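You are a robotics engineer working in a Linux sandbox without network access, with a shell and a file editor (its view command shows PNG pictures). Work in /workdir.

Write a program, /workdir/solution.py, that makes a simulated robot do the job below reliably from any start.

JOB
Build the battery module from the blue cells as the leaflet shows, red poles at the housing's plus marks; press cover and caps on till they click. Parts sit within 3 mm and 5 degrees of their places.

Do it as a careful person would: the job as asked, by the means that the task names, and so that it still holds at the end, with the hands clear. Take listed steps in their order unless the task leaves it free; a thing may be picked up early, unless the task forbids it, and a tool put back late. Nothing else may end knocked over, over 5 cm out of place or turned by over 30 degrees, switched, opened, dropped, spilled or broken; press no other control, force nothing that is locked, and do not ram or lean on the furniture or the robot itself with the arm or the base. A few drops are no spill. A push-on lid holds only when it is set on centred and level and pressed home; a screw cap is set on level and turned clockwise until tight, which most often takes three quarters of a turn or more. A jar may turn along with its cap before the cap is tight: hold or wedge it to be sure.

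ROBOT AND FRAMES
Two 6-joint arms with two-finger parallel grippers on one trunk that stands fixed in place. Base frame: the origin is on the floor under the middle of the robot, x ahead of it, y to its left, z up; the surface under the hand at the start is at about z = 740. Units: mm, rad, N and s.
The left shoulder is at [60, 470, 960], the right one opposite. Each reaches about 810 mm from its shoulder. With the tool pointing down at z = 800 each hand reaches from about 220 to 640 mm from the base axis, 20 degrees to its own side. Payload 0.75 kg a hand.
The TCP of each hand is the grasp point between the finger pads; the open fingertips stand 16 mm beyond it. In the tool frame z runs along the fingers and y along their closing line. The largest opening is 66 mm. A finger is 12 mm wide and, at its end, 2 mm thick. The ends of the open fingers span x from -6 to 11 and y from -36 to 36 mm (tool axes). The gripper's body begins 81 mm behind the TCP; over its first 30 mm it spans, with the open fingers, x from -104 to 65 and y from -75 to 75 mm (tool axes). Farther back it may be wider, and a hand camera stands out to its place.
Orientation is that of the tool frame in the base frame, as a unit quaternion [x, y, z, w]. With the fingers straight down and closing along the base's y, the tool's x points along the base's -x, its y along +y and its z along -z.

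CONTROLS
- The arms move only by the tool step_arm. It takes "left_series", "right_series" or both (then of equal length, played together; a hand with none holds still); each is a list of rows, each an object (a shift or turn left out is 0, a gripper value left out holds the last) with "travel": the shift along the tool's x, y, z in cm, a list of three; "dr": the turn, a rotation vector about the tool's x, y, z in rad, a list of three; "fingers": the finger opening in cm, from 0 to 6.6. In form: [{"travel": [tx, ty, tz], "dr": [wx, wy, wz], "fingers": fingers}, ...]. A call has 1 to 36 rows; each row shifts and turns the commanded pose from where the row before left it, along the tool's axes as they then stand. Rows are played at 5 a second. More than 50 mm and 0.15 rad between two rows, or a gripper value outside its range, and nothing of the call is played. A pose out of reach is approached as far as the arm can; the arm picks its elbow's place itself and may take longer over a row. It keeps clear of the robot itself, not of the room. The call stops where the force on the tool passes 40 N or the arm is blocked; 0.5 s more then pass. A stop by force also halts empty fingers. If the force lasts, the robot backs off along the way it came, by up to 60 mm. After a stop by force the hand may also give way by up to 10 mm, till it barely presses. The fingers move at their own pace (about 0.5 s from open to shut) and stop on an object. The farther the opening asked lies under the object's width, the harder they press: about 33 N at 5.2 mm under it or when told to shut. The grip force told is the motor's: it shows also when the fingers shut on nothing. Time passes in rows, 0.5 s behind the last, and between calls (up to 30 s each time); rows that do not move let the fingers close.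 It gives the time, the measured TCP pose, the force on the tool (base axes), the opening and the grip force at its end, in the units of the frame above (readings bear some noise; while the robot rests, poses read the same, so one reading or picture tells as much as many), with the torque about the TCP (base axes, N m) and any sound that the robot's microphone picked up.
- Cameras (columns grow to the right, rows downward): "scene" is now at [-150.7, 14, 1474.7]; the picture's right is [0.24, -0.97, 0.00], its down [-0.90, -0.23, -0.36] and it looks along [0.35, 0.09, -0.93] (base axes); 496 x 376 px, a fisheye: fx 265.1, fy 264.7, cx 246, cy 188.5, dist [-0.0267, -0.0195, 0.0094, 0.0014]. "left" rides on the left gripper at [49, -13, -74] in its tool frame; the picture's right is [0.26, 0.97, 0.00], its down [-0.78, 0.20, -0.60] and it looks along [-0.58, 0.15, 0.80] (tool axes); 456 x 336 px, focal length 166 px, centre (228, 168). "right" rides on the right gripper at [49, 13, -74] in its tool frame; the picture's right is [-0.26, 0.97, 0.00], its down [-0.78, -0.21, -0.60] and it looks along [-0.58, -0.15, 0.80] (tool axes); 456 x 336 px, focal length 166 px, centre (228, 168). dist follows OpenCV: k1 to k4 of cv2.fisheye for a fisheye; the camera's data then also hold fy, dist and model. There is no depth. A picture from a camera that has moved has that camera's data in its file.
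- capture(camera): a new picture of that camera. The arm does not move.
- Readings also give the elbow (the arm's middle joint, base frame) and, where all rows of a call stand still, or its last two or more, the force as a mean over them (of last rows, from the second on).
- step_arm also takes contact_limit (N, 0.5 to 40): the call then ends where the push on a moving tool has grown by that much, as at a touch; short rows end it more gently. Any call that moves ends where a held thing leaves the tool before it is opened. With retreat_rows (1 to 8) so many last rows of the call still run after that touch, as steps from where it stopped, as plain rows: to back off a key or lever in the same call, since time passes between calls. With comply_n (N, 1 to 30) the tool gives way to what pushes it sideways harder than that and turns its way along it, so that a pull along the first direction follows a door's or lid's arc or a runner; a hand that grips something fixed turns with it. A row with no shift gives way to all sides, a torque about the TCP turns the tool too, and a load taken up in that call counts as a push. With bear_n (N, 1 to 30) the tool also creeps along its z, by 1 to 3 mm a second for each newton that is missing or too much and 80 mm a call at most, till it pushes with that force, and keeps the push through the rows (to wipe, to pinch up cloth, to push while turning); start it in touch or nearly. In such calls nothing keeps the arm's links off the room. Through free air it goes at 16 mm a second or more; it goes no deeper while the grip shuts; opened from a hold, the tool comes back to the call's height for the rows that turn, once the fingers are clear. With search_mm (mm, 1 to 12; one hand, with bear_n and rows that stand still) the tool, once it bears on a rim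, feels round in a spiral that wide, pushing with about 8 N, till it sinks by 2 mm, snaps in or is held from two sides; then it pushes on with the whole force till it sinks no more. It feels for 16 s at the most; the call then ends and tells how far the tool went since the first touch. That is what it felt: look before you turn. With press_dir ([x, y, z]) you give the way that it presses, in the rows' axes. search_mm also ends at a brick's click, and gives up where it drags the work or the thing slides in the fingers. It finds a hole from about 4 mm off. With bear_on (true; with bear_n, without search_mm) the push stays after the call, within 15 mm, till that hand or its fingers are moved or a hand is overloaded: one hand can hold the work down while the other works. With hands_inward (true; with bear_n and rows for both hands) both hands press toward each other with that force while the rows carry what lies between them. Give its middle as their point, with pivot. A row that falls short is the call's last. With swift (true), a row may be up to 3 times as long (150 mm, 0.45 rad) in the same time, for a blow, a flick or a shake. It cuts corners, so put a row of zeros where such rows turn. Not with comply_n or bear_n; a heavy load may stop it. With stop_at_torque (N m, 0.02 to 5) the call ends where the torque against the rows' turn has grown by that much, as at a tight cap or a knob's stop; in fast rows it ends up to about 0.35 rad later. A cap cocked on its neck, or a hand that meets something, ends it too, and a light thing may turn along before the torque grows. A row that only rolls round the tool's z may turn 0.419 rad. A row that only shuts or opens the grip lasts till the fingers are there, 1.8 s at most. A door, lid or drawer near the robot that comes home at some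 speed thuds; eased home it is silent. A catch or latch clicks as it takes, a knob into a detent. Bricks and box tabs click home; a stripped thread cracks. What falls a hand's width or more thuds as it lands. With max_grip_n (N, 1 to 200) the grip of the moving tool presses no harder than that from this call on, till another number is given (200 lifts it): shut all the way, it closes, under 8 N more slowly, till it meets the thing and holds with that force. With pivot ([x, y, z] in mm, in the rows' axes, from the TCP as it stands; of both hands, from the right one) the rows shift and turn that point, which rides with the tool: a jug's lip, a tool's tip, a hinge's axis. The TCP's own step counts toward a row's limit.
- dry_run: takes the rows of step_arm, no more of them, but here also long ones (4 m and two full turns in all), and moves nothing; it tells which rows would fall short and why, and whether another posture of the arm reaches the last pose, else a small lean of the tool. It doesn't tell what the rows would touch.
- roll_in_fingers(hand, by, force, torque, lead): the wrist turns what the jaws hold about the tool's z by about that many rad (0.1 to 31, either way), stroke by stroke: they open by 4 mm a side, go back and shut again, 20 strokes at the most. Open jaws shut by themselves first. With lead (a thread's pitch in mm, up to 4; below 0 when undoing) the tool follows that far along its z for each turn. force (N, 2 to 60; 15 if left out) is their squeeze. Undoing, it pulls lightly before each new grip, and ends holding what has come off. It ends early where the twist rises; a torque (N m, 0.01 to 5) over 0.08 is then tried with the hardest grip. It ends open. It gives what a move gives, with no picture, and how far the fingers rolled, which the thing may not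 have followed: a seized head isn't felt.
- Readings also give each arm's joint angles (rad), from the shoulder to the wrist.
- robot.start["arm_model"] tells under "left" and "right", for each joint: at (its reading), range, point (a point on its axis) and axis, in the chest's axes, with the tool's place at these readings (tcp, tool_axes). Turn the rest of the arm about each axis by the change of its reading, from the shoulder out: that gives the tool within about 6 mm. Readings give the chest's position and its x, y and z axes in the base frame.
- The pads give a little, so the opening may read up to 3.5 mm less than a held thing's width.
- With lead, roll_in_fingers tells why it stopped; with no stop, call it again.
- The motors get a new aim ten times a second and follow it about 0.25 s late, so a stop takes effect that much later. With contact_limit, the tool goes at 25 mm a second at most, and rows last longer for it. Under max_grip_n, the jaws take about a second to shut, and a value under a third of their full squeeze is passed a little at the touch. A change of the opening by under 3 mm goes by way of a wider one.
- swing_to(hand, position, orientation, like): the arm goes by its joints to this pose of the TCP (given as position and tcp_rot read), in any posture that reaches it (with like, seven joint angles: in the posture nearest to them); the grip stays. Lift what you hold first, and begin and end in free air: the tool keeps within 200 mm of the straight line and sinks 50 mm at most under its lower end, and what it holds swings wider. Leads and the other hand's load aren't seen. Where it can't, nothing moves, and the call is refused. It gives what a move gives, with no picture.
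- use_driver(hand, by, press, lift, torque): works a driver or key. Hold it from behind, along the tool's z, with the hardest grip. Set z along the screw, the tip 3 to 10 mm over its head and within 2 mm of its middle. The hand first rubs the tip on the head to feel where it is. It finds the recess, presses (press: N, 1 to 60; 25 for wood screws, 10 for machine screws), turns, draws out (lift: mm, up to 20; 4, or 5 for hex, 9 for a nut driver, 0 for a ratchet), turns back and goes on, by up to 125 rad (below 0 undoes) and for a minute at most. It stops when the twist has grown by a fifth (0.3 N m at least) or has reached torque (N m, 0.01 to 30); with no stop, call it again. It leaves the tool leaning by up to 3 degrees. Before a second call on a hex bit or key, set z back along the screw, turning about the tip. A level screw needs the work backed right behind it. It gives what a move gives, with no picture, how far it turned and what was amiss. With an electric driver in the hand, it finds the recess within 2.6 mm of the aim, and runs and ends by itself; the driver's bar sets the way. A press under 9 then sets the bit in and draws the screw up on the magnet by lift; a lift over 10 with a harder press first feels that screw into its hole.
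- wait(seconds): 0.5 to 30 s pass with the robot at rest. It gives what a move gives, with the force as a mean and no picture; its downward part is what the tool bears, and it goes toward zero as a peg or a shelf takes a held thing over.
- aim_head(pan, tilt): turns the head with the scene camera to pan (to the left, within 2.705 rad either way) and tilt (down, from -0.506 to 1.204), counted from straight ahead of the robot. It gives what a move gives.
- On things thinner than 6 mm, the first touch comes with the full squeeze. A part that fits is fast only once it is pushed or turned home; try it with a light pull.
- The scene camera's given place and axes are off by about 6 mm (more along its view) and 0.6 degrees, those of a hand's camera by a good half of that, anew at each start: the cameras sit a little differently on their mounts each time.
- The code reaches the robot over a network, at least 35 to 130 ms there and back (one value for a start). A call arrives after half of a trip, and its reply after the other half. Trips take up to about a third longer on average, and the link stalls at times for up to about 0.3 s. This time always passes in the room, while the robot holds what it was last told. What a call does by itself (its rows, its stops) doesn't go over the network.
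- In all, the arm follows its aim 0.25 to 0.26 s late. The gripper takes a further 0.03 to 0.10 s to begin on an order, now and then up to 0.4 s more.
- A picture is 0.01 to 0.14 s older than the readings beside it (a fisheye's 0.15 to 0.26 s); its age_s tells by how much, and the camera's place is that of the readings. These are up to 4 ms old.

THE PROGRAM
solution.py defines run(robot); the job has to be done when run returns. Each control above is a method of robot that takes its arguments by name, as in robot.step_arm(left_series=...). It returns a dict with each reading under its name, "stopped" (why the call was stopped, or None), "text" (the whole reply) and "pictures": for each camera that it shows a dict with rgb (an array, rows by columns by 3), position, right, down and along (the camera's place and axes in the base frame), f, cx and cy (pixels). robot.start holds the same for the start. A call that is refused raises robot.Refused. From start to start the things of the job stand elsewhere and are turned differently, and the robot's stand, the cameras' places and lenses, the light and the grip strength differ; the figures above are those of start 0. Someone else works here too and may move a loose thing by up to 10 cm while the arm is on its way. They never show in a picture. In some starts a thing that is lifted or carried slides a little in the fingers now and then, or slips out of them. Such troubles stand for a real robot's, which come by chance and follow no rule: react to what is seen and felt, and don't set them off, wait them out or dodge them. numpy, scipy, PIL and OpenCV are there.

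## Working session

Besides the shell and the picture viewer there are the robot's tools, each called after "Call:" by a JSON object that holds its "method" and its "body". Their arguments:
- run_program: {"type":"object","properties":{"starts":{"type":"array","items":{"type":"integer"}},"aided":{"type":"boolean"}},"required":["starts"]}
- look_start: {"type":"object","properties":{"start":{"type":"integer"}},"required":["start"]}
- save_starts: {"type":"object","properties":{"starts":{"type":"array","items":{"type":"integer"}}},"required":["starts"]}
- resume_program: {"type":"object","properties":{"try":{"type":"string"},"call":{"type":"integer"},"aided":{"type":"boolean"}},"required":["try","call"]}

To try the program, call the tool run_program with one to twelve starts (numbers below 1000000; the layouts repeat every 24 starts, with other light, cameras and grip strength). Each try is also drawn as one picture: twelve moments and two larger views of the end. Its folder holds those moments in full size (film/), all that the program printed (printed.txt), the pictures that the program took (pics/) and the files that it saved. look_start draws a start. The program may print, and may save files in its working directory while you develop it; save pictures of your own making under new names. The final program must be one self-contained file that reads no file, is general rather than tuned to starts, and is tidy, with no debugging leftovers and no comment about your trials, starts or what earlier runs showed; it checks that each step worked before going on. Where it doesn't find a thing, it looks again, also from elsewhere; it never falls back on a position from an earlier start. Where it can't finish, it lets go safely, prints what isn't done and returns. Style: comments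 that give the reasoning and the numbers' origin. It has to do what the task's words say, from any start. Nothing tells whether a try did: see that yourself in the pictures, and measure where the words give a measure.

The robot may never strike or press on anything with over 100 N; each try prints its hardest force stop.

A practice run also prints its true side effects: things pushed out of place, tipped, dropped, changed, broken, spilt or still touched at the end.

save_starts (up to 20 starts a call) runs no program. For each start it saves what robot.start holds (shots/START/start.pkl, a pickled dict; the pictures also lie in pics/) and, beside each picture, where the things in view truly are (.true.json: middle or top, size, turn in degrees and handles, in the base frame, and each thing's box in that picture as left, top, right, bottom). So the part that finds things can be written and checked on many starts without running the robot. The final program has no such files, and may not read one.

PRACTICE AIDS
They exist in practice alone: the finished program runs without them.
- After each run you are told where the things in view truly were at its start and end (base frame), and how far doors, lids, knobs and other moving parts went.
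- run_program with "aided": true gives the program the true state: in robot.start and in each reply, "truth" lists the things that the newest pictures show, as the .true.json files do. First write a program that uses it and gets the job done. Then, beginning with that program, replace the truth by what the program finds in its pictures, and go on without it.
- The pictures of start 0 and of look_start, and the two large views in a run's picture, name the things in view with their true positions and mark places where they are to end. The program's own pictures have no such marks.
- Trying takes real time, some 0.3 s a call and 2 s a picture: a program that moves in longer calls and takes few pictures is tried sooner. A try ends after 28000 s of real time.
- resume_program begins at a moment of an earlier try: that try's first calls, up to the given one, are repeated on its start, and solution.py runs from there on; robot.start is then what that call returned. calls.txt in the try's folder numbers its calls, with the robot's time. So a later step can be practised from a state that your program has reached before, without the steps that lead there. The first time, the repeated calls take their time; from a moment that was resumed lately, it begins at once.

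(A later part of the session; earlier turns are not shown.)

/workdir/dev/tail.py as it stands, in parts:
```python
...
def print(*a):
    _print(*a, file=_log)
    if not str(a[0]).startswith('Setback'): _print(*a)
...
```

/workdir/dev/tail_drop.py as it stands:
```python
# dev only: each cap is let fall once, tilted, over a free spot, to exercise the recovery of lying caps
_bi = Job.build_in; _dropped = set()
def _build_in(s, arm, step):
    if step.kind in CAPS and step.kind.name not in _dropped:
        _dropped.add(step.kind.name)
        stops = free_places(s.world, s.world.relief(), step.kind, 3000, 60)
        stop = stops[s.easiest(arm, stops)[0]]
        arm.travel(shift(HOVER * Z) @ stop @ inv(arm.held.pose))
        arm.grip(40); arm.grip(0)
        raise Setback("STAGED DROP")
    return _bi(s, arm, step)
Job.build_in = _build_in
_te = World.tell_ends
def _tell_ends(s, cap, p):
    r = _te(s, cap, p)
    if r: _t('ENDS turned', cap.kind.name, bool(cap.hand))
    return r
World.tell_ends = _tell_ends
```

```bash
cd /workdir; for s in 277 279 280; do echo == $s; sed -n '/STAGED/,$p' runs/026_start$s/trace.txt | grep -v -E "^ +(call|miss)" | cut -c1-190 | head -42; done
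```

```text
== 277
Setback: STAGED DROP
SEARCHED red cap [475.3 447.1   0. ] -> [] missing true [ -1.  17. 104.] yaw 0 tilt 0 err [-28.5 -32.8  -0.2]
SEARCHED red cap None -> [] missing true [ -1.  17. 104.] yaw 0 tilt 0 err [-28.5 -32.7  -0.2]
Setback: no red cap is to be seen
SEARCHED red cap None -> [] missing true [ -1.  17. 104.] yaw 0 tilt 0 err [-28.5 -32.7  -0.2]
Setback: no red cap is to be seen
SEARCHED red cap None -> [] missing true [ -1.  17. 104.] yaw 0 tilt 0 err [-28.4 -32.7  -0.2]
Setback: no red cap is to be seen
SEARCHED red cap None -> [] missing true [ -1.  17. 104.] yaw 0 tilt 0 err [-28.4 -32.7  -0.2]
Setback: no red cap is to be seen
Not done: red cap, black cap
END cpu 182 calls 545
== 279
Setback: STAGED DROP
 DOUBT red cap [677.7 499.5 749.8] 0.26 0.24
 DOUBT red cap [679.3 499.5 748.7] 0.22 0.23
 DOUBT red cap [678.1 499.7 749.8] 0.19 0.22
 DOUBT red cap [679.3 499.6 748.1] 0.12 0.23
 DOUBT red cap [678.5 499.5 749.4] 0.18 0.24
 DOUBT red cap [678.9 499.4 748.8] 0.16 0.23
SEARCHED red cap [616.4 491.5   0. ] -> [] missing true [-30. -16. 104.] yaw 0 tilt 0 err [-0.2  0.6  0.1]
SEARCHED red cap None -> [] missing true [-30. -16. 104.] yaw 0 tilt 0 err [-0.2  0.6  0.1]
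Setback: no red cap is to be seen
SEARCHED red cap None -> [] missing true [-30. -16. 104.] yaw 0 tilt 0 err [-0.2  0.6  0.1]
Setback: no red cap is to be seen
SEARCHED red cap None -> [] missing true [-30. -16. 104.] yaw 0 tilt 0 err [-0.1  0.6  0.2]
Setback: no red cap is to be seen
SEARCHED red cap None -> [] missing true [-30. -16. 104.] yaw 0 tilt 0 err [-0.1  0.6  0.2]
Setback: no red cap is to be seen
Not done: red cap, black cap
END cpu 192 calls 595
== 280
Setback: STAGED DROP
SEARCHED red cap [584.1 470.2   0. ] -> [([636.0, 338.0, 750.0], np.float64(1.0))]  true [-284.  196.    4.] yaw 85 tilt 180 err [ 3.1  1.7 -0.7]
 LEG red cap [636. 338. 750.] up1.00 left cost 0.5 home True stop None rough False w15.5 lean 22
ENDS turned red cap False
    look#101 red cap held=False ok=True pres 0.94 agree 0.50/0.65 d [ 2.5 -1.7 20.9] [-178.3   -0.1    2.1] true [-284.  196.    4.] yaw 85 tilt 180 err [0.6 0.9 0.6]
Setback: the red cap lies otherwise than was thought
 LEG red cap [635. 341. 751.] up-1.00 left cost 26.6 home False stop None rough True w15 lean 6
    look#102 red cap held=False ok=True pres 0.85 agree 0.83 d [ 0.3 -0.3  0.8] [-1.   1.7 -0. ] true [-284.  196.    4.] yaw 85 tilt 180 err [ 0.3  0.3 -0.1]
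    look#103 red cap held=True ok=True pres 0.93 agree 0.94 d [ 0.3  0.4 -1.2] [1.6 0.4 0.3] true [-283.  194.   49.] yaw 85 tilt 180 err [-0.2  0.1  0.4]
    look#104 red cap held=True ok=True pres 0.94 agree 0.97 d [-0.1  0.  -0.7] [0.1 0.2 0.1] true [-448.  -62.   59.] yaw 31 tilt 168 err [0.8 0.3 0.6]
    look#105 red cap held=False ok=True pres 0.78 agree 0.32 d [ 1.  -0.1  6. ] [-1.6  0.3  0. ] true [-448.  -65.    4.] yaw 34 tilt 180 err [1.5 1.  2.4]
 LEG red cap [374. 502. 753.] up-0.98 left cost 26.5 home False stop None rough True w15 lean 3
ENDS turned red cap False
    look#106 red cap held=False ok=True pres 0.65 agree 0.59 d [ 0.8  0.4 20.3] [-178.6   -0.3   -1.3] true [-448.  -65.    4.] yaw 34 tilt 180 err [0.6 1.6 1.6]
Setback: the red cap lies otherwise than was thought
 LEG red cap [374. 503. 752.] up0.97 left cost 0.3 home True stop None rough False w15.5 lean 13
ENDS turned red cap False
    look#107 red cap held=False ok=True pres 0.93 agree 0.63 d [-0.3  0.9 19. ] [176.8  -0.    2. ] true [-448.  -65.    4.] yaw 34 tilt 180 err [0.7 1.1 1.1]
Setback: the red cap lies otherwise than was thought
 LEG red cap [374. 503. 751.] up-0.99 left cost 26.6 home False stop None rough True w15 lean 6
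    look#108 red cap held=False ok=True pres 0.78 agree 0.61 d [-0.6 -1.   0.2] [-2.9  1.7 -0.2] true [-448.  -65.    4.] yaw 34 tilt 180 err [1.  0.4 1. ]
    look#109 red cap held=True ok=True pres 0.95 agree 0.77 d [-1.4 -0.1  0. ] [-1.5  6.3  0.1] true [-448.  -65.   50.] yaw 35 tilt 180 err [ 0.5 -0.2  0.9]
    look#110 red cap held=True ok=True pres 0.91 agree 0.84 d [-0.3 -0.1 -0.5] [0.2 1.  0. ] true [-367.  125.   58.] yaw 4 tilt 165 err [-0.   1.4  1.5]
    look#111 red cap held=False ok=True pres 0.86 agree 0.30/0.71 d [-4.2  0.9  6.3] [ 3.9 12.4 -2.1] true [-372.  121.    4.] yaw 2 tilt 180 err [ 0.4  0.9 -0.1]
 LEG red cap [560. 428. 750.] up-1.00 left cost 26.6 home False stop None rough True w15 lean 3
    look#112 red cap held=False ok=True pres 0.88 agree 0.81 d [ 0.4  0.3 -0.4] [-0.3 -0.1  0.2] true [-372.  121.    4.] yaw 2 tilt 180 err [0.5 0.4 0.3]
    look#113 red cap held=True ok=True pres 0.95 agree 0.77 d [ 0.6  0.5 -0.2] [-0.7 -0.3 -0. ] true [-372.  122.   49.] yaw 2 tilt 180 err [ 1.2 -0.4  0.7]
    look#114 red cap held=True ok=True pres 0.94 agree 0.83 d [ 0.1  0.2 -0.3] [-0.1 -0.6  0.1] true [-375.  154.   56.] yaw 84 tilt 165 err [0.5 0.2 1.2]
    look#115 red cap held=False ok=True pres 0.86 agree 0.44/0.89 d [-0.3  3.2  8.5] [14.5 -1.9  5.2] true [-377.  156.    4.] yaw 87 tilt 180 err [0.7 0.  0.2]
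 LEG red cap [594. 433. 751.] up-1.00 left cost 26.6 home False stop None rough True w15 lean 3
    look#116 red cap held=False ok=True pres 0.87 agree 0.89 d [-0.1 -0.4  0.4] [ 0.5  1.4 -0.3] true [-377.  156.    4.] yaw 87 tilt 180 err [ 0.9 -0.4 -0.2]
    look#117 red cap held=True ok=True pres 0.90 agree 0.80 d [-0.2 -0.5 -1.2] [-0.1  0.1  0. ] true [-378.  154.   48.] yaw 88 tilt 175 err [1.6 0.3 0. ]
    look#118 red cap held=True ok=True pres 0.90 agree 0.93 d [ 0.1  0.7 -0.7] [ 1.2  0.5 -0.1] true [-386.  153.   58.] yaw -15 tilt 171 err [ 0.1  0.4 -0.1]
    look#119 red cap held=False ok=True pres 0.83 agree 0.57/0.88 d [2.2 0.4 6.3] [ 2.  -5.1 -6.6] true [-386.  152.    4.] yaw -15 tilt 180 err [-0.2  0.2 -0.3]
 LEG red cap [590. 443. 750.] up-1.00 left cost 26.6 home False stop None rough True w15 lean 3
    look#120 red cap held=False ok=True pres 0.83 agree 0.84 d [ 0.6 -0.4 -0.1] [ 0.6 -0.3 -0. ] true [-386.  152.    4.] yaw -15 tilt 180 err [ 0.5 -0.  -0.2]
    look#121 red cap held=True ok=True pres 0.90 agree 0.91 d [ 0.3  0.5 -0.7] [ 2.4 -0.4  0.1] true [-386.  150.   48.] yaw -15 tilt 178 err [0.4 0.7 1.1]
    look#122 red cap held=True ok=True pres 0.91 agree 0.94 d [-0.1  0.1 -0.2] [-0.1 -0.   0.2] true [-428.  167.   54.] yaw 80 tilt 171 err [ 0.4 -0.5  1.6]
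    look#123 red cap held=False ok=True pres 0.88 agree 0.73/0.94 d [-1.7 -2.3  4.4] [-7.5  4.8 -2.1] true [-429.  168.    4.] yaw 80 tilt 180 err [0.2 0.  0.5]
 LEG red cap [606. 486. 751.] up-1.00 left cost 26.5 home False stop None rough True w15 lean 3
    look#124 red cap held=False ok=True pres 0.86 agree 0.92 d [1.2 0.1 0.8] [-1.  -0.4  0.1] true [-429.  168.    4.] yaw 80 tilt 180 err [ 1.2  0.6 -0.3]
    look#125 red cap held=True ok=True pres 0.89 agree 1.00 d [ 0.  -0.5 -0.9] [ 0.2 -1.6  0.1] true [-429.  167.   47.] yaw 80 tilt 179 err [1.  1.2 1.5]
```

```bash
cd /workdir; cat src/e_plans.py | sed -n 1,235p
```

```text
# ------------------------------------------------------------------------------------------------------------- planning

HOVER = 45.0                        # a grasp is looked at from this far above, and a part is lifted as far
EASY = 4.0                          # costs up to here leave ample room and reach
HOPELESS = 100.0                    # costs from here on mean too little room or reach
DARING = 150.0                      # up to here it is only the margins that are used up: worth a try if all else fails
STOP_COST = 3.0                     # what putting a part down on the way is worth avoiding
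LAST_RESORT = 25.0                  # the cost of putting it down anywhere, in the hope that it then lies better

# The outline of the hand, from the task's figures and from pictures of it.
BODY = np.vstack([grid((-17, 0, 17), np.linspace(-75, 75, 13), (-73, -98)),      # the bar that the fingers slide on
                  grid((45, 63), (-24, 0, 24), (-73, -92)),                      # the two cameras
                  grid(np.linspace(-118, -40, 7), np.linspace(-22, 22, 4), [-92]), grid((-72, -118), both(22), [-137]),
                  disc(0, 0, 35, (-135, -160, -185, -210, -235), 8)])            # the wrist


def finger_points(backs, gaps):
    """Points on the fingers, so far back from their tips; they taper toward the tips."""
    back, across, outer, sign, gap = grid(backs, (-1, 0, 1), (0, 1), both(1), gaps).T
    thickness = np.where(outer, np.minimum(2.5 + 0.44 * back, 26), 0.1 * back)
    width = np.interp(back, (0, 62, 70, 88), (5.5, 29, 22, 20))
    return np.c_[TIP[0] + across * width, sign * (gap / 2 + thickness), TIP[2] - back]


def hand_points(*gaps):
    return np.vstack([finger_points((0, 4, 8, 13, 19, 26, 34, 43, 53, 62, 78), gaps), BODY]).astype(np.float32)


@dataclass(eq=False)
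class Grasps:
    """Grasps of one width. Rough ones hold a part well enough to move it on the mat, but not to build it in."""
    poses: np.ndarray           # of the tool, in the part's axes
    costs: np.ndarray
    width: float
    opening: float
    rough: bool = False

    def only(self, chosen):
        return replace(self, poses=self.poses[chosen], costs=self.costs[chosen])


def pinches(tips, yaws, leans, width, opening, cost=0.0, rolls=(0,), rough=False):
    """Grasps with the fingertips at given points of the part, the hand leaning about the closing line.

    A leaning or rolled hand dips one corner of its fingertips, so it is set higher by as much. The more it leans, the
    farther it reaches past the point, or it would hold a small part by the very edge of its pads.
    """
    index, yaw, lean, roll = grid(range(len(tips)), yaws, np.union1d(leans, np.negative(leans)), rolls).T
    tips = np.array(tips, float)[index.astype(int)]
    tips[:, 2] += 5 * np.abs(np.sin(lean * DEG)) + width / 2 * np.abs(np.sin(roll * DEG))
    poses = (shift(tips) @ turn(Z, yaw * DEG) @ shift(np.outer(-4 * np.sin(lean * DEG), X)) @ turn(X, roll * DEG)
             @ turn(Y, lean * DEG) @ DOWN @ shift(-TIP))
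    return Grasps(poses, cost + (lean / 40) ** 2 + (tips[:, 0] / 50) ** 2 + (roll / 12) ** 2, width, opening, rough)


LEANS = (0, 12, 22, 30, 38, 45, 55, 65)
OVERREACH = 5.0         # the thin carrier is held this far up the fingers if it can be, so that it may slide a little
OVERTURNED = (135, 145, 160, 180)
SKEW = np.add.outer((0, 180), (-14, -7, 0, 7, 14)).ravel()
ACROSS_STRAP = pinches([(0, 0, 1.5)], (0, 180), LEANS, 12.8, 22)
ALONG_STRAP = pinches([(0, 0, 3.5)], (90, 270), LEANS, 8.6, 15, 0.7)    # the tall end studs leave no room for this one
CAP_GRASPS = [pinches([(0, 0, 6)], range(0, 360, 20), LEANS[::2], 15.5, 26)]
GRASPS = {CELL: [pinches([(0, 0, 71)], (0, 180), LEANS + (75,), 56, 66),
                 pinches([(-5, 0, 79), (5, 0, 79)], (0, 180), LEANS, 56, 66, 1.5),
                 pinches([(0, 0, 71)], (90, 270), LEANS[:6], 25, 36, 4),      # hides from the camera how the cell tilts
                 pinches(grid([0], [0], (25, 45, 65)), SKEW, range(0, 180, 10), 57, 66, 3, (-14, -7, 0, 7, 14), True),
                 pinches(grid([0], [0], (45, 70)), np.add.outer((90, 270), range(-30, 31, 10)).ravel(),
                         range(0, 100, 10), 31, 58, 3, (-7, 0, 7), True)],
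          CARRIER: [pinches(grid((-30, 0, 30), [0], [-OVERREACH]), (0, 180), LEANS[:4], 58.4, 66),
                    pinches(grid((-60, -30, 0, 30, 60), [0], [0.8]), (0, 180), LEANS[:4], 58.4, 66, 2),
                    pinches(grid(range(-90, 91, 15), [0], [0.8]), SKEW, LEANS[:6], 59, 66, 3, rough=True),
                    pinches(grid(range(-60, 61, 30), [0], [5]), SKEW, OVERTURNED, 59, 66, rough=True)],
          COVER: [pinches(grid((-50, -25, 0, 25, 50), [0], [4]), (0, 180), LEANS[:5], 58.2, 66),
                  pinches(grid(range(-60, 61, 15), [0], [4]), SKEW, LEANS[:6], 59, 66, 3, (-7, 0, 7), True),
                  pinches(grid(range(-60, 61, 30), [0], [9]), SKEW, OVERTURNED, 59, 66, rough=True)],
          COPPER_STRAP: [ACROSS_STRAP, ALONG_STRAP], SILVER_STRAP: [ACROSS_STRAP, replace(ALONG_STRAP, rough=True)],
          RED_CAP: CAP_GRASPS, BLACK_CAP: CAP_GRASPS}
FROM_ANY_SIDE = pinches([(0, 0, 0)], range(0, 360, 6), range(0, 61, 3), 15, 25, 3, np.linspace(-27, 27, 9), True)
FINGERS_SHUT = pinches([(0, 0, 0)], range(0, 360, 10), range(0, 61, 6), 0, 0, rolls=range(-24, 25, 8))
SHUT = Grasps(np.eye(4)[None], np.zeros(1), 0, 0)


def passes(part, grasps):
    """Whether the open fingers of each grasp come down past the part itself with 2 mm to spare."""
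    fingertips = apply(part.pose @ grasps.poses, finger_points((0, 4, 8, 13), [grasps.opening]))
    return (Relief([part]).height(fingertips, 2) < fingertips[..., 2] + 1).all(1)


def rough_grasps(part):
    """A small part can be pinched however it lies, wherever the fingers pass it; a standing one also by its top."""
    heights = apply(part.pose, part.kind.shape.corners)[:, 2]
    low, costs = np.full(len(FROM_ANY_SIDE.poses), heights.min() + 3.3), FROM_ANY_SIDE.costs
    high = heights.max() - 3.5 - FROM_ANY_SIDE.width * np.abs(FROM_ANY_SIDE.poses[:, 2, 1])     # for the upper finger
    tips = np.outer(np.r_[low, high], Z) + part.middle * (1, 1, 0)
    tools = shift(tips) @ np.vstack([FROM_ANY_SIDE.poses] * 2)
    grasps = replace(FROM_ANY_SIDE, poses=inv(part.pose) @ tools, costs=np.r_[costs, costs + 6])
    standing = abs(part.pose[2, 2]) > 0.9
    return grasps.only(passes(part, grasps) & np.r_[low < high + 1.5, (high > low + 1.5) & standing])


def effort(world, relief, side, grasps, poses, lift=HOVER):
    """The cost of holding a part by each grasp (rows) at each pose (columns), with room to rise from there."""
    tools = (poses @ grasps.poses[:, None]).reshape(-1, 4, 4)
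    hard = np.maximum(strain(world.joints(side, tools)), strain(world.joints(side, shift(lift * Z) @ tools)))
    hard += 10 * ramp(np.abs(tools[:, 2, 1]), 0.4, 1)       # one finger much above the other can't pass the part
    points = hand_points(grasps.width, grasps.opening)
    back = TIP[2] - points[:, 2]                            # farther back the points are sparser and less well known
    needed, wanted = 0.04 * back - 1, 5 + 0.15 * back
    worst, mean = np.ones((2, len(tools)))
    reached = np.flatnonzero(hard < 1.3)
    for batch in np.array_split(reached, len(reached) // 1000 + 1):
        room = relief.clearance(apply(tools[batch].astype(np.float32), points))
        tight = np.clip((wanted - room) / (wanted - needed), 0, 2)
        worst[batch], mean[batch] = tight.max(1), (tight ** 2).mean(1)
    beyond = np.maximum(hard, worst)
    costs = 2 * hard ** 2 + 8 * worst ** 6 + 10 * mean + HOPELESS * beyond * (beyond >= 1)
    for mishap in world.mishaps:        # within about 30 mm and 40 degrees of one, something else is tried first
        alike = ramp(np.linalg.norm((tools - mishap)[:, :3] * (30, 30, 30, 1), axis=(1, 2)), 40, 15)
        costs += (5 + 0.1 * costs) * alike
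    return costs.reshape(len(grasps.poses), len(poses)) + grasps.costs[:, None] / 2


def fall_risk(world, kind, poses):
    """From 0 to 1, how near a part that slips out at these poses comes to falling off the table.

    It tumbles aside by about a third of its fall, a long one farther.
    """
    middles = apply(poses, kind.shape.middle[None])[:, 0]
    scatter = 0.35 * (middles[:, 2] - TABLE) + 0.3 * kind.shape.radius + 10
    return np.exp(-0.5 * (world.inset(middles).clip(0) / scatter) ** 2)


def free_places(world, relief, kind, count, tilt=0):
    """Random poses, tilted by up to so many degrees, in which a part could be put down with 8 mm to spare all round."""
    rests = np.array([kind.rests[k] for k in ((0, 0, 1, 2) if kind is CELL else (0,))] * count)[:count]
    random, middle = world.rng.uniform, world.housing.middle[1]
    yaws, spins = random(0, 2 * np.pi, (2, count))
    drop = 10 * (tilt > 0)      # a part that is held askew may have the fingertips under it
    places = random((200, middle - 450, TABLE), (650, middle + 450, TABLE + drop), (count, 3))
    poses = kind.resting(turn(X, random(0, tilt * DEG, count)) @ turn(Z, spins) @ rests, places, yaws)
    spots = apply(poses, kind.shape.spots[::6])
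    free = ((world.inset(spots) > 12) & (relief.height(spots, 8) == TABLE)).all(1)
    return poses[free & (world.inset(places) > 50)]


@dataclass
class Leg:
    """One pick and one place: in the module (home), at a stop on the mat, or else wherever there is room."""
    cost: float
    part: Thing
    side: str
    grasp: Grasps
    home: bool
    stop: np.ndarray = None


def ways_to_pick(world, part, *without):
    """Hands with their grasps, and the cost of picking the part up by each if the other things named were gone."""
    relief, holds, costs = world.relief(part, *without), [], []

    def offer(grasps):
        snug = 10 * ~passes(part, grasps) if grasps.rough else 0
        for side in SIDES:
            efforts = effort(world, relief, side, grasps, part.pose[None])[:, 0] + snug
            best = np.argsort(efforts)[:8 if grasps.rough else None]    # of the many rough grasps, a few will do
            holds.append((side, grasps.only(best)))
            costs.extend(efforts[best])

    for grasps in GRASPS[part.kind]:
        offer(grasps)
    if part.kind in SMALL and min(costs) > EASY:
        offer(rough_grasps(part))
    spots = apply(part.pose, part.kind.shape.spots)
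    buried = np.mean(relief.height(spots) > spots[:, 2].max() + 1)
    return holds, np.array(costs) + 30 * buried


def in_the_way(world, part, cost):
    """A loose neighbour without which picking the part up would cost much less, if there is one."""
    def distance(thing):
        return np.linalg.norm(thing.middle - part.middle)

    near = sorted((thing for thing in world.things if thing.kind in PARTS and not thing.built_in and thing is not part
                   and distance(thing) < 170 and cost > LAST_RESORT / 2), key=distance)
    for count, thing in enumerate(near, 1):
        if ways_to_pick(world, part, *near[:count])[1].min() < cost - 10:
            return thing
    return None


def plan_push(world, part, count=20000):
    """The best of many random pushes with the shut fingertips, for a part that no grasp gets at.

    Returns the cost of the push and of picking the part up afterwards, the hand, and the tool's first and last pose.
    """
    rng, shape, relief = world.rng, part.kind.shape, world.relief(part)
    spots, inward = apply(part.pose, shape.spots), -shape.normals @ part.pose[:3, :3].T
    bottom = spots[:, 2].min()
    chosen = rng.choice(np.flatnonzero((np.abs(inward[:, 2]) < 0.75) & (spots[:, 2] < bottom + 20)), count)
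    ways = turn(Z, np.arctan2(inward[chosen, 1], inward[chosen, 0]) + rng.uniform(-0.4, 0.4, count))[:, :3, 0]
    tips = spots[chosen] * (1, 1, 0) + (bottom + min(np.ptp(spots[:, 2]) / 4 - 2, 8)) * Z
    tools = shift(tips) @ rng.choice(FINGERS_SHUT.poses, count)
    quarters, poses, blocked = ways * rng.uniform(5, 22, (count, 1)), part.pose[None], False
    for _ in range(4):      # the part swings about the fingertips like a plate whose friction acts at half its radius
        lever = (tips - apply(poses, shape.middle[None])[:, 0]) * (1, 1, 0)
        swing = np.cross(lever, quarters)[:, 2] / ((shape.radius / 2) ** 2 + (lever ** 2).sum(1))
        poses, tips = shift(tips + quarters) @ turn(Z, swing) @ shift(-tips) @ poses, tips + quarters
        swept = apply(poses, shape.spots[::8])
        blocked |= ((relief.height(swept) > bottom + 3) | (world.inset(swept) < 10)).any(1)
    starts, ends = shift(-rng.uniform(10, 30, (count, 1)) * ways) @ tools, shift(4 * quarters) @ tools
    costs = np.array([effort(world, world.relief(), side, SHUT, starts)[0] + effort(world, relief, side, SHUT, ends)[0]
                      for side in SIDES])
    costs = np.where(costs < DARING, costs + DARING * blocked, np.inf)
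    best = np.argsort(costs.min(0))[:400]
    samples = [grasps.only(rng.permutation(len(grasps.poses))[:400])
               for grasps in GRASPS[part.kind] + ([rough_grasps(part)] if part.kind in SMALL else [])]
    costs = costs[:, best] + np.vstack([effort(world, relief, side, grasps, poses[best])
                                        for side in SIDES for grasps in samples]).min(0)
    hand, push = np.unravel_index(costs.argmin(), costs.shape)
    return costs.min(), SIDES[hand], starts[best[push]], ends[best[push]]


def plan(world, part, goals, lift, later=None, stops=(1500, 6000)):
    """The first leg of the cheapest way to bring a part to one of the goals, trying so many stops on the mat.

    With later, the relief as it will be when the part's turn comes, the leg only takes it to a better place to wait.
    """
    relief = world.relief(part)
    holds, picks = ways_to_pick(world, part)
    rows = [(side, grasps.only([k])) for side, grasps in holds for k in range(len(grasps.poses))]

    def table(relief, poses, rise=HOVER):
        return np.vstack([effort(world, relief, side, grasps, poses, rise) for side, grasps in holds])
```

```bash
cd /workdir; for s in 275 276 278 281 282; do echo == $s; sed -n '/STAGED/,$p' runs/026_start$s/trace.txt | grep -E "Setback|SEARCHED|LEG|ENDS|DOUBT|PUSH" | cut -c1-125; done | sed 's/np.float64//; s/ cap//' | head -90; ls runs/026_start277/film | tail -3; python3 - <<'E'
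import glob,cv2,numpy as np
ims=[]
for s in (277,279):
    fs=sorted(glob.glob(f'/workdir/runs/026_start{s}/film/*'))
    ims.append(cv2.resize(cv2.imread(fs[-1]),(800,600)))
cv2.imwrite('/tmp/m.png',np.hstack(ims))
E
```

```text
== 275
Setback: STAGED DROP
SEARCHED red [362.7  42.3   0. ] -> [([352.0, 19.0, 750.0], (1.0))]  true [ -64. -145.    4.] yaw 42 tilt 0 err
 LEG red [352.  19. 750.] up1.00 left cost 0.5 home True stop None rough False w15.5 lean 22
 LEG black [364. 106. 750.] up1.00 right cost 0.5 home True stop None rough False w15.5 lean 22
Setback: STAGED DROP
SEARCHED black [ 378.1 -275.7    0. ] -> [([351.0, -231.0, 748.0], (0.0))]  true [ 186. -148.    2.] yaw -56 ti
 LEG black [ 351. -231.  748.] up0.00 right cost 26.6 home False stop None rough True w15 lean 3
ENDS turned black True
Setback: the black is the other way up than was thought
 LEG black [ 402. -213.  751.] up0.55 right cost 0.7 home True stop None rough False w15.5 lean 34
Setback: the black does not go into its place
 LEG black [ 373. -357.  751.] up1.00 right cost 0.5 home True stop None rough False w15.5 lean 19
== 276
Setback: STAGED DROP
SEARCHED red [593.7 389.3   0. ] -> [([586.0, 427.0, 748.0], (0.0))]  true [-462.  114.    2.] yaw -69 tilt 90 
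 LEG red [586. 427. 748.] up0.00 left cost 26.6 home False stop None rough True w15 lean 3
ENDS turned red True
Setback: the red is the other way up than was thought
 LEG red [327. 101. 751.] up0.91 left cost 0.5 home True stop None rough False w15.5 lean 3
 LEG black [608. 167. 750.] up1.00 left cost 3.8 home False stop [363. -39.] rough False w15.5 lean 22
 LEG black [364. -37. 750.] up1.00 right cost 0.3 home True stop None rough False w15.5 lean 0
Setback: STAGED DROP
SEARCHED black [ 455.2 -419.4    0. ] -> [([474.0, -468.0, 748.0], (0.0))]  true [430. -14.   2.] yaw -69 tilt 
 LEG black [ 474. -468.  748.] up0.00 right cost 26.6 home False stop None rough True w15 lean 3
 LEG black [ 451. -435.  752.] up0.56 right cost 0.5 home True stop None rough False w15.5 lean 35
== 278
Setback: STAGED DROP
SEARCHED red [507.1 440.1   0. ] -> [([527.0, 457.0, 748.0], (0.0))]  true [-459.   91.    2.] yaw 40 tilt 90 e
 LEG red [527. 457. 748.] up0.00 left cost 26.6 home False stop None rough True w15 lean 3
 LEG red [580. 312. 751.] up0.97 left cost 0.3 home True stop None rough False w15.5 lean 14
ENDS turned red False
Setback: the red lies otherwise than was thought
 LEG red [580. 313. 752.] up-0.98 left cost 26.6 home False stop None rough True w15 lean 3
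 LEG red [427. 442. 751.] up-1.00 left cost 26.5 home False stop None rough True w15 lean 3
 LEG red [591. 434. 751.] up-1.00 left cost 26.6 home False stop None rough True w15 lean 3
 LEG red [279. 449. 763.] up-0.91 left cost 26.6 home False stop None rough True w15 lean 6
 LEG red [640. 352. 749.] up-0.03 left cost 26.6 home False stop None rough True w15 lean 9
 LEG red [635. 447. 751.] up0.40 left cost 2.3 home True stop None rough False w15.5 lean 24
 LEG black [258. -51. 750.] up1.00 right cost 0.5 home True stop None rough False w15.5 lean 22
Setback: STAGED DROP
SEARCHED black [ 318.8 -311.6    0. ] -> [([279.0, -294.0, 750.0], (1.0))]  true [ 292. -158.    4.] yaw -76 ti
 LEG black [ 279. -294.  750.] up1.00 right cost 0.5 home True stop None rough False w15.5 lean 22
ENDS turned black False
Setback: the black lies otherwise than was thought
 LEG black [ 279. -294.  750.] up-1.00 right cost 26.6 home False stop None rough True w15 lean 9
Setback: the black did not stay where it was put
SEARCHED black [ 483.4 -310.7  759.4] -> [([545.0, -315.0, 748.0], (0.0))]  true [313. 107.   2.] yaw 63 tilt 9
 LEG black [ 545. -315.  748.] up0.00 right cost 26.6 home False stop None rough True w15 lean 3
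ENDS turned black True
Setback: the black is the other way up than was thought
 LEG black [ 451. -403.  753.] up0.81 right cost 0.5 home True stop None rough False w15.5 lean 14
Setback: the black does not go into its place
 LEG black [ 331. -235.  751.] up1.00 right cost 0.3 home True stop None rough False w15.5 lean 4
Setback: the black does not go into its place
 LEG black [ 519. -440.  753.] up0.99 right cost 0.5 home True stop None rough False w15.5 lean 29
Setback: the black does not go into its place
 LEG black [ 324. -395.  752.] up0.95 right cost 0.5 home True stop None rough False w15.5 lean 15
Setback: the fingers shut to 0.0 mm, not on the black
 LEG black [ 324. -396.  752.] up0.95 right cost 0.5 home True stop None rough False w15.5 lean 37
Setback: the black is not where it was
SEARCHED black [ 329.7 -386.9  761.9] -> [([308.0, -395.0, 748.0], (0.0))]  true [ 391. -130.    2.] yaw -57 ti
 LEG black [ 308. -395.  748.] up0.00 right cost 26.7 home False stop None rough True w15 lean 18
ENDS turned black True
Setback: the black is the other way up than was thought
 LEG black [ 417. -465.  751.] up0.96 right cost 0.5 home True stop None rough False w15.5 lean 7
== 281
Setback: STAGED DROP
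SEARCHED red [ 500.9 -481.7    0. ] -> [([568.0, -368.0, 748.0], (0.0))]  true [318.  87.   2.] yaw 57 tilt 90 
 LEG red [ 568. -368.  748.] up0.00 right cost 26.6 home False stop None rough True w15 lean 3
 LEG red [ 341. -240.  751.] up0.60 right cost 4.1 home True stop None rough False w15.5 lean 31
ENDS turned red False
Setback: the red lies otherwise than was thought
 LEG red [ 335. -235.  751.] up-0.28 right cost 26.0 home False stop None rough False w15.5 lean 51
 LEG red [ 330. -344.  762.] up0.92 right cost 2.8 home True stop None rough False w15.5 lean 24
Setback: the red lies otherwise than was thought
 LEG red [ 333. -343.  752.] up0.86 right cost 2.8 home True stop None rough False w15.5 lean 19
Setback: the red does not go into its place
Setback: something is in the way of the right hand
Setback: stopped in row 24 (right hand): the arm was blocked; the commanded pose is now the measured one
 LEG red [ 420. -394.  750.] up1.00 right cost 1.8 home True stop None rough False w15.5 lean 38
 LEG black [323. -97. 750.] up1.00 right cost 0.3 home True stop None rough False w15.5 lean 0
Setback: STAGED DROP
SEARCHED black [ 333.3 -379.7    0. ] -> [([321.0, -366.0, 750.0], (1.0))]  true [ 316. -161.    4.] yaw 58 til
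 LEG black [ 321. -366.  750.] up1.00 right cost 0.5 home True stop None rough False w15.5 lean 22
== 282
Setback: STAGED DROP
SEARCHED red [631.2 387.5   0. ] -> [([635.0, 387.0, 750.0], (1.0))]  true [-437.  150.    4.] yaw -87 tilt 0 e
 LEG red [635. 387. 750.] up1.00 left cost 0.4 home True stop None rough False w15.5 lean 22
 LEG black [314. 212. 750.] up1.00 left cost 3.5 home False stop [363.  13.] rough False w15.5 lean 0
09_1009s.png
10_1185s.png
11_1375s.png
```

View /tmp/m.png

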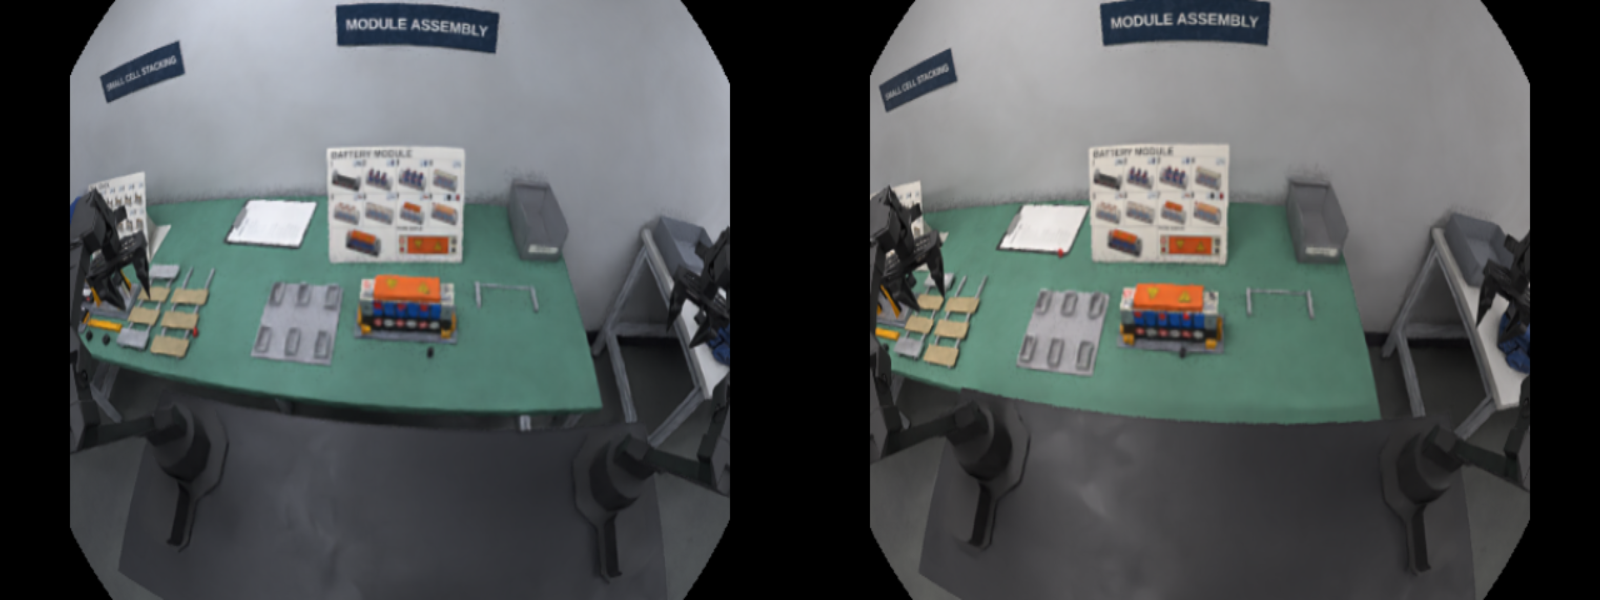

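```bash
cd /workdir; sed -n 235,305p src/e_plans.py; sed -n 196,240p src/b_shapes.py
```

```text
        return np.vstack([effort(world, relief, side, grasps, poses, rise) for side, grasps in holds])

    home = table(relief, goals, lift).min(1) + [HOPELESS * grasp.rough for _, grasp in rows]
    onward, via = np.full(len(rows), LAST_RESORT) if later else np.minimum(home, LAST_RESORT), [None] * len(rows)
    for count, enough in zip(stops, (STOP_COST + EASY, LAST_RESORT)):
        if (picks + onward).min() < enough:
            break
        places = free_places(world, later or relief, part.kind, count)
        at_stop = table(later or relief, places) + 2 * fall_risk(world, part.kind, shift(HOVER * Z) @ places)
        for _ in range(3):
            through = at_stop + (at_stop + np.minimum(home, onward)[:, None]).min(0) + STOP_COST
            for row in np.flatnonzero(through.min(1, initial=np.inf) < onward):
                onward[row], via[row] = through[row].min(), places[through[row].argmin()]
    costs = np.where(picks < DARING, picks + onward, np.inf)
    row = costs.argmin()
    return Leg(costs[row], part, *rows[row], onward[row] == home[row], via[row])


def route(world, side, start, end, gaps, held):
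    """Joint angles from one posture to another, on which the hand, with these gaps, and what it holds pass freely.

    Either end may be raised first. A held part also tries detours that keep it low and away from the table's edge.
    """
    relief, points = world.relief(), hand_points(*gaps)
    if held:
        points = np.vstack([points, apply(held.pose, held.kind.shape.spots[::4])]).astype(np.float32)

    def raised(joints):
        """The tool straight above, leaning outward as far as the arm's reach demands."""
        tool = world.tool(side, joints)
        axis = unit(np.cross(tool[:3, 3] - SHOULDER[side], Z))
        postures = [joints]
        for height in (40, 80, 130, 190):
            options = world.joints(side, shift(tool[:3, 3] + height * Z) @ turn(axis, np.arange(0, 50, 4) * DEG)
                                   @ frame(tool[:3, :3]))
            usable = (strain(options) < 0.9) & (np.abs(options - postures[-1]).max(1) < 1.2)
            if usable.any():
                postures.append(options[usable.argmax()])
        return postures

    def detours(count):
        """Random postures round the straight way; the tool's turn may be ahead of its travel or behind."""
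        turned, travelled = world.rng.uniform(0, 1, (2, count, 1))
        between, (first, last) = start + turned * (end - start), world.tool(side, np.array([start, end]))[:, :3, 3]
        places = first + travelled * (last - first) + world.rng.normal(0, (50, 50, 30), (count, 3))
        postures = world.joints(side, frame(world.tool(side, between)[:, :3, :3], places))
        return postures[(strain(postures) < 0.8) & (np.abs(postures - between).max(1) < 1)]

    def through(postures):
        return np.vstack([postures[0]] + [np.linspace(a, b, int(np.abs(b - a).max() / 0.04) + 2)[1:]
                                          for a, b in zip(postures, postures[1:])])

    def cost(path):
        tools = world.tool(side, path)
        room = relief.clearance(apply(tools.astype(np.float32), points)).min(1)
        costs = 0.02 + ramp(room, 30, 0) ** 2 + 12 * ramp(room, 18, 0) ** 2 + 20 * (room < 0)
        if held:
            poses = tools @ held.pose
            costs += 0.4 * fall_risk(world, held.kind, poses) + (poses[:, 2, 3] - TABLE) / 5000
        return costs.sum()

    ups, downs = ([postures[:count + 1] for count in range(len(postures))] for postures in (raised(start), raised(end)))
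    ways = [up + down[::-1] for up, down in product(ups, downs)]
    for posture in detours(150) if held else ():
        up, down = (ends[world.rng.integers(min(len(ends), 2))] for ends in (ups, downs))
        ways.append(up + [posture] + down[::-1])
    return min(map(through, ways), key=cost)
class Kind:
    name: str
    shape: Shape
    paint: int                                      # what it mostly looks like
    rests: list = field(default_factory=lambda: [np.eye(4)])       # the ways it can lie, the usual ones first
    usual: int = 1                                  # how many of these are usual
    count: int = 1
    mass: float = 0.0                               # kg, where the arm notices it
    lookalikes: list = ()                           # changes of pose that only small details give away; first, none
    holes: np.ndarray = None                        # where studs pass through it
    studs: np.ndarray = None

    def resting(self, rest, place, yaw):
        """Poses of the part lying that way with its middle over the given places."""
        anchor = rest[..., :3, :3] @ self.shape.middle
        anchor[..., 2] = (rest[..., 2, :3] @ self.shape.corners.T).min(-1)
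        return shift(place) @ turn(Z, yaw) @ shift(-anchor) @ rest


def tipped(axis, *degrees):
    return [turn(axis, angle * DEG) for angle in degrees]


FLIPS = tipped(X, 0, 180) + tipped(Y, 180) + tipped(Z, 180)
HOUSING = Kind("housing", Shape(housing_solids()), BLACK)
TRAY = Kind("tray", Shape(tray_solids()), GREY)
RACK = Kind("rack", Shape(rack_solids()), GREY)
LEAFLET = Kind("leaflet", Shape(leaflet_solids()), PRINT)
BIN = Kind("bin", Shape(bin_solids()), PRINT)
CLIPBOARD = Kind("clipboard", Shape([(grid(both(114), both(160), (0, 5)), PRINT)]), PRINT)
CELL = Kind("cell", Shape(cell_solids()), BLUE, tipped(Y, 0, 90, -90, 45, -45) + tipped(X, 90, -90), 5, 6, 0.48,
            [shift(CELL_HEIGHT / 2 * Z) @ flip @ shift(-CELL_HEIGHT / 2 * Z) for flip in FLIPS],
            studs=grid([0], both(POLE), [96]))
CARRIER = Kind("carrier", Shape(carrier_solids()), WHITE, tipped(X, 0, 163),      # on its back it rests on its studs
               lookalikes=[shift((x, 0, 1.9)) @ flip @ shift(-1.9 * Z) for x in (0, -PITCH, PITCH) for flip in FLIPS],
               holes=grid(SLOTS, both(POLE), [2]),
               studs=np.r_[grid(both(END_STUD), [-POLE], [10]), grid(both(PEG), [0], [8])])
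COVER = Kind("cover", Shape(cover_solids()), COPPER, tipped(X, 0, 180), holes=grid(both(PEG), [0], [10]))
STRAP_HOLES = grid(both(PITCH / 2), [0], [1])
STRAP_RESTS = tipped(X, 0, 90) + tipped(Y, 156)     # on its back a strap rests on the hump and one end
COPPER_STRAP = Kind("copper strap", Shape(strap_solids(COPPER)), COPPER, STRAP_RESTS, 1, 5, holes=STRAP_HOLES)
SILVER_STRAP = Kind("silver strap", Shape(strap_solids(GREY)), GREY, STRAP_RESTS, 1, 2, holes=STRAP_HOLES)
RED_CAP = Kind("red cap", Shape(cap_solids(RED)), RED, tipped(X, 0, 90), holes=np.array([10 * Z]))
BLACK_CAP = Kind("black cap", Shape(cap_solids(BLACK)), BLACK, tipped(X, 0, 90), holes=np.array([10 * Z]))
FIXTURES = (HOUSING, TRAY, RACK, LEAFLET, BIN, CLIPBOARD)
```

```bash
cd /workdir; python3 - <<'E'
import glob,re,collections
C=collections.Counter();L=collections.Counter();n=0;G=collections.Counter()
for tr in sorted(glob.glob('runs/01[6-9]*/trace.txt')+glob.glob('runs/02[0-5]*/trace.txt')):
    k=None;n+=1
    for l in open(tr):
        m=re.match(r' (?:LEG|ROOM) ([a-z ]+) \[',l)
        if m:k=m[1];L[k]+=1
        if l.startswith('Setback'):
            if 'left the tool' in l: C[k]+=1
            else: G[re.sub(r'row \d+|[\d.]+ mm|left|right','',l[9:70]).strip()]+=1
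print(n,C,L)
for k,v in G.most_common(45):print(v,k)
E
```

```text
82 Counter({'cell': 30, 'carrier': 4, 'cover': 3}) Counter({'cell': 703, 'copper strap': 458, 'silver strap': 209, 'carrier': 125, 'red cap': 113, 'black cap': 113, 'cover': 83})
22 the red cap can't be reached
21 no carrier is to be seen
21 the black cap lies otherwise than was thought
17 the copper strap can't be reached
13 something is in the way of the  hand
11 the silver strap can't be built in as it is held
10 no copper strap is to be seen
10 the carrier lies otherwise than was thought
9 the copper strap is not where it was
9 the cell does not sit in its place
9 the fingers don't get down to the copper strap
7 the cell can't be reached
6 the carrier did not stay where it was put
6 the silver strap doesn't sit in the hand as it should
6 the black cap is not where it was
6 the fingers don't get down to the cell
5 the fingers shut to , not on the black cap
5 the cell lies otherwise than was thought
5 the copper strap does not sit in its place
4 the red cap is not where it was
4 the carrier does not sit in its place
4 no cover is to be seen
3 no black cap is to be seen
3 the cell does not go into its place
3 the carrier doesn't sit in the hand as it should
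3 the silver strap is not where it was
3 the fingers don't get down to the red cap
3 the black cap can't be reached
2 the cell doesn't sit in the hand as it should
2 the fingers shut to , not on the red cap
2 the silver strap does not go into its place
2 the copper strap lies otherwise than was thought
2 the silver strap does not sit in its place
2 the cell is not where it was
2 the fingers shut to , not on the cell
2 no cell is to be seen
1 the carrier does not go into its place
1 the copper strap can't be built in as it is held
1 the silver strap did not stay where it was put
1 the carrier can't be reached
1 the fingers shut to , not on the carrier
1 the fingers shut to , not on the copper strap
1 the cell can't be built in as it is held
1 the cell may not be there at all
1 the fingers shut to , not on the silver strap
```

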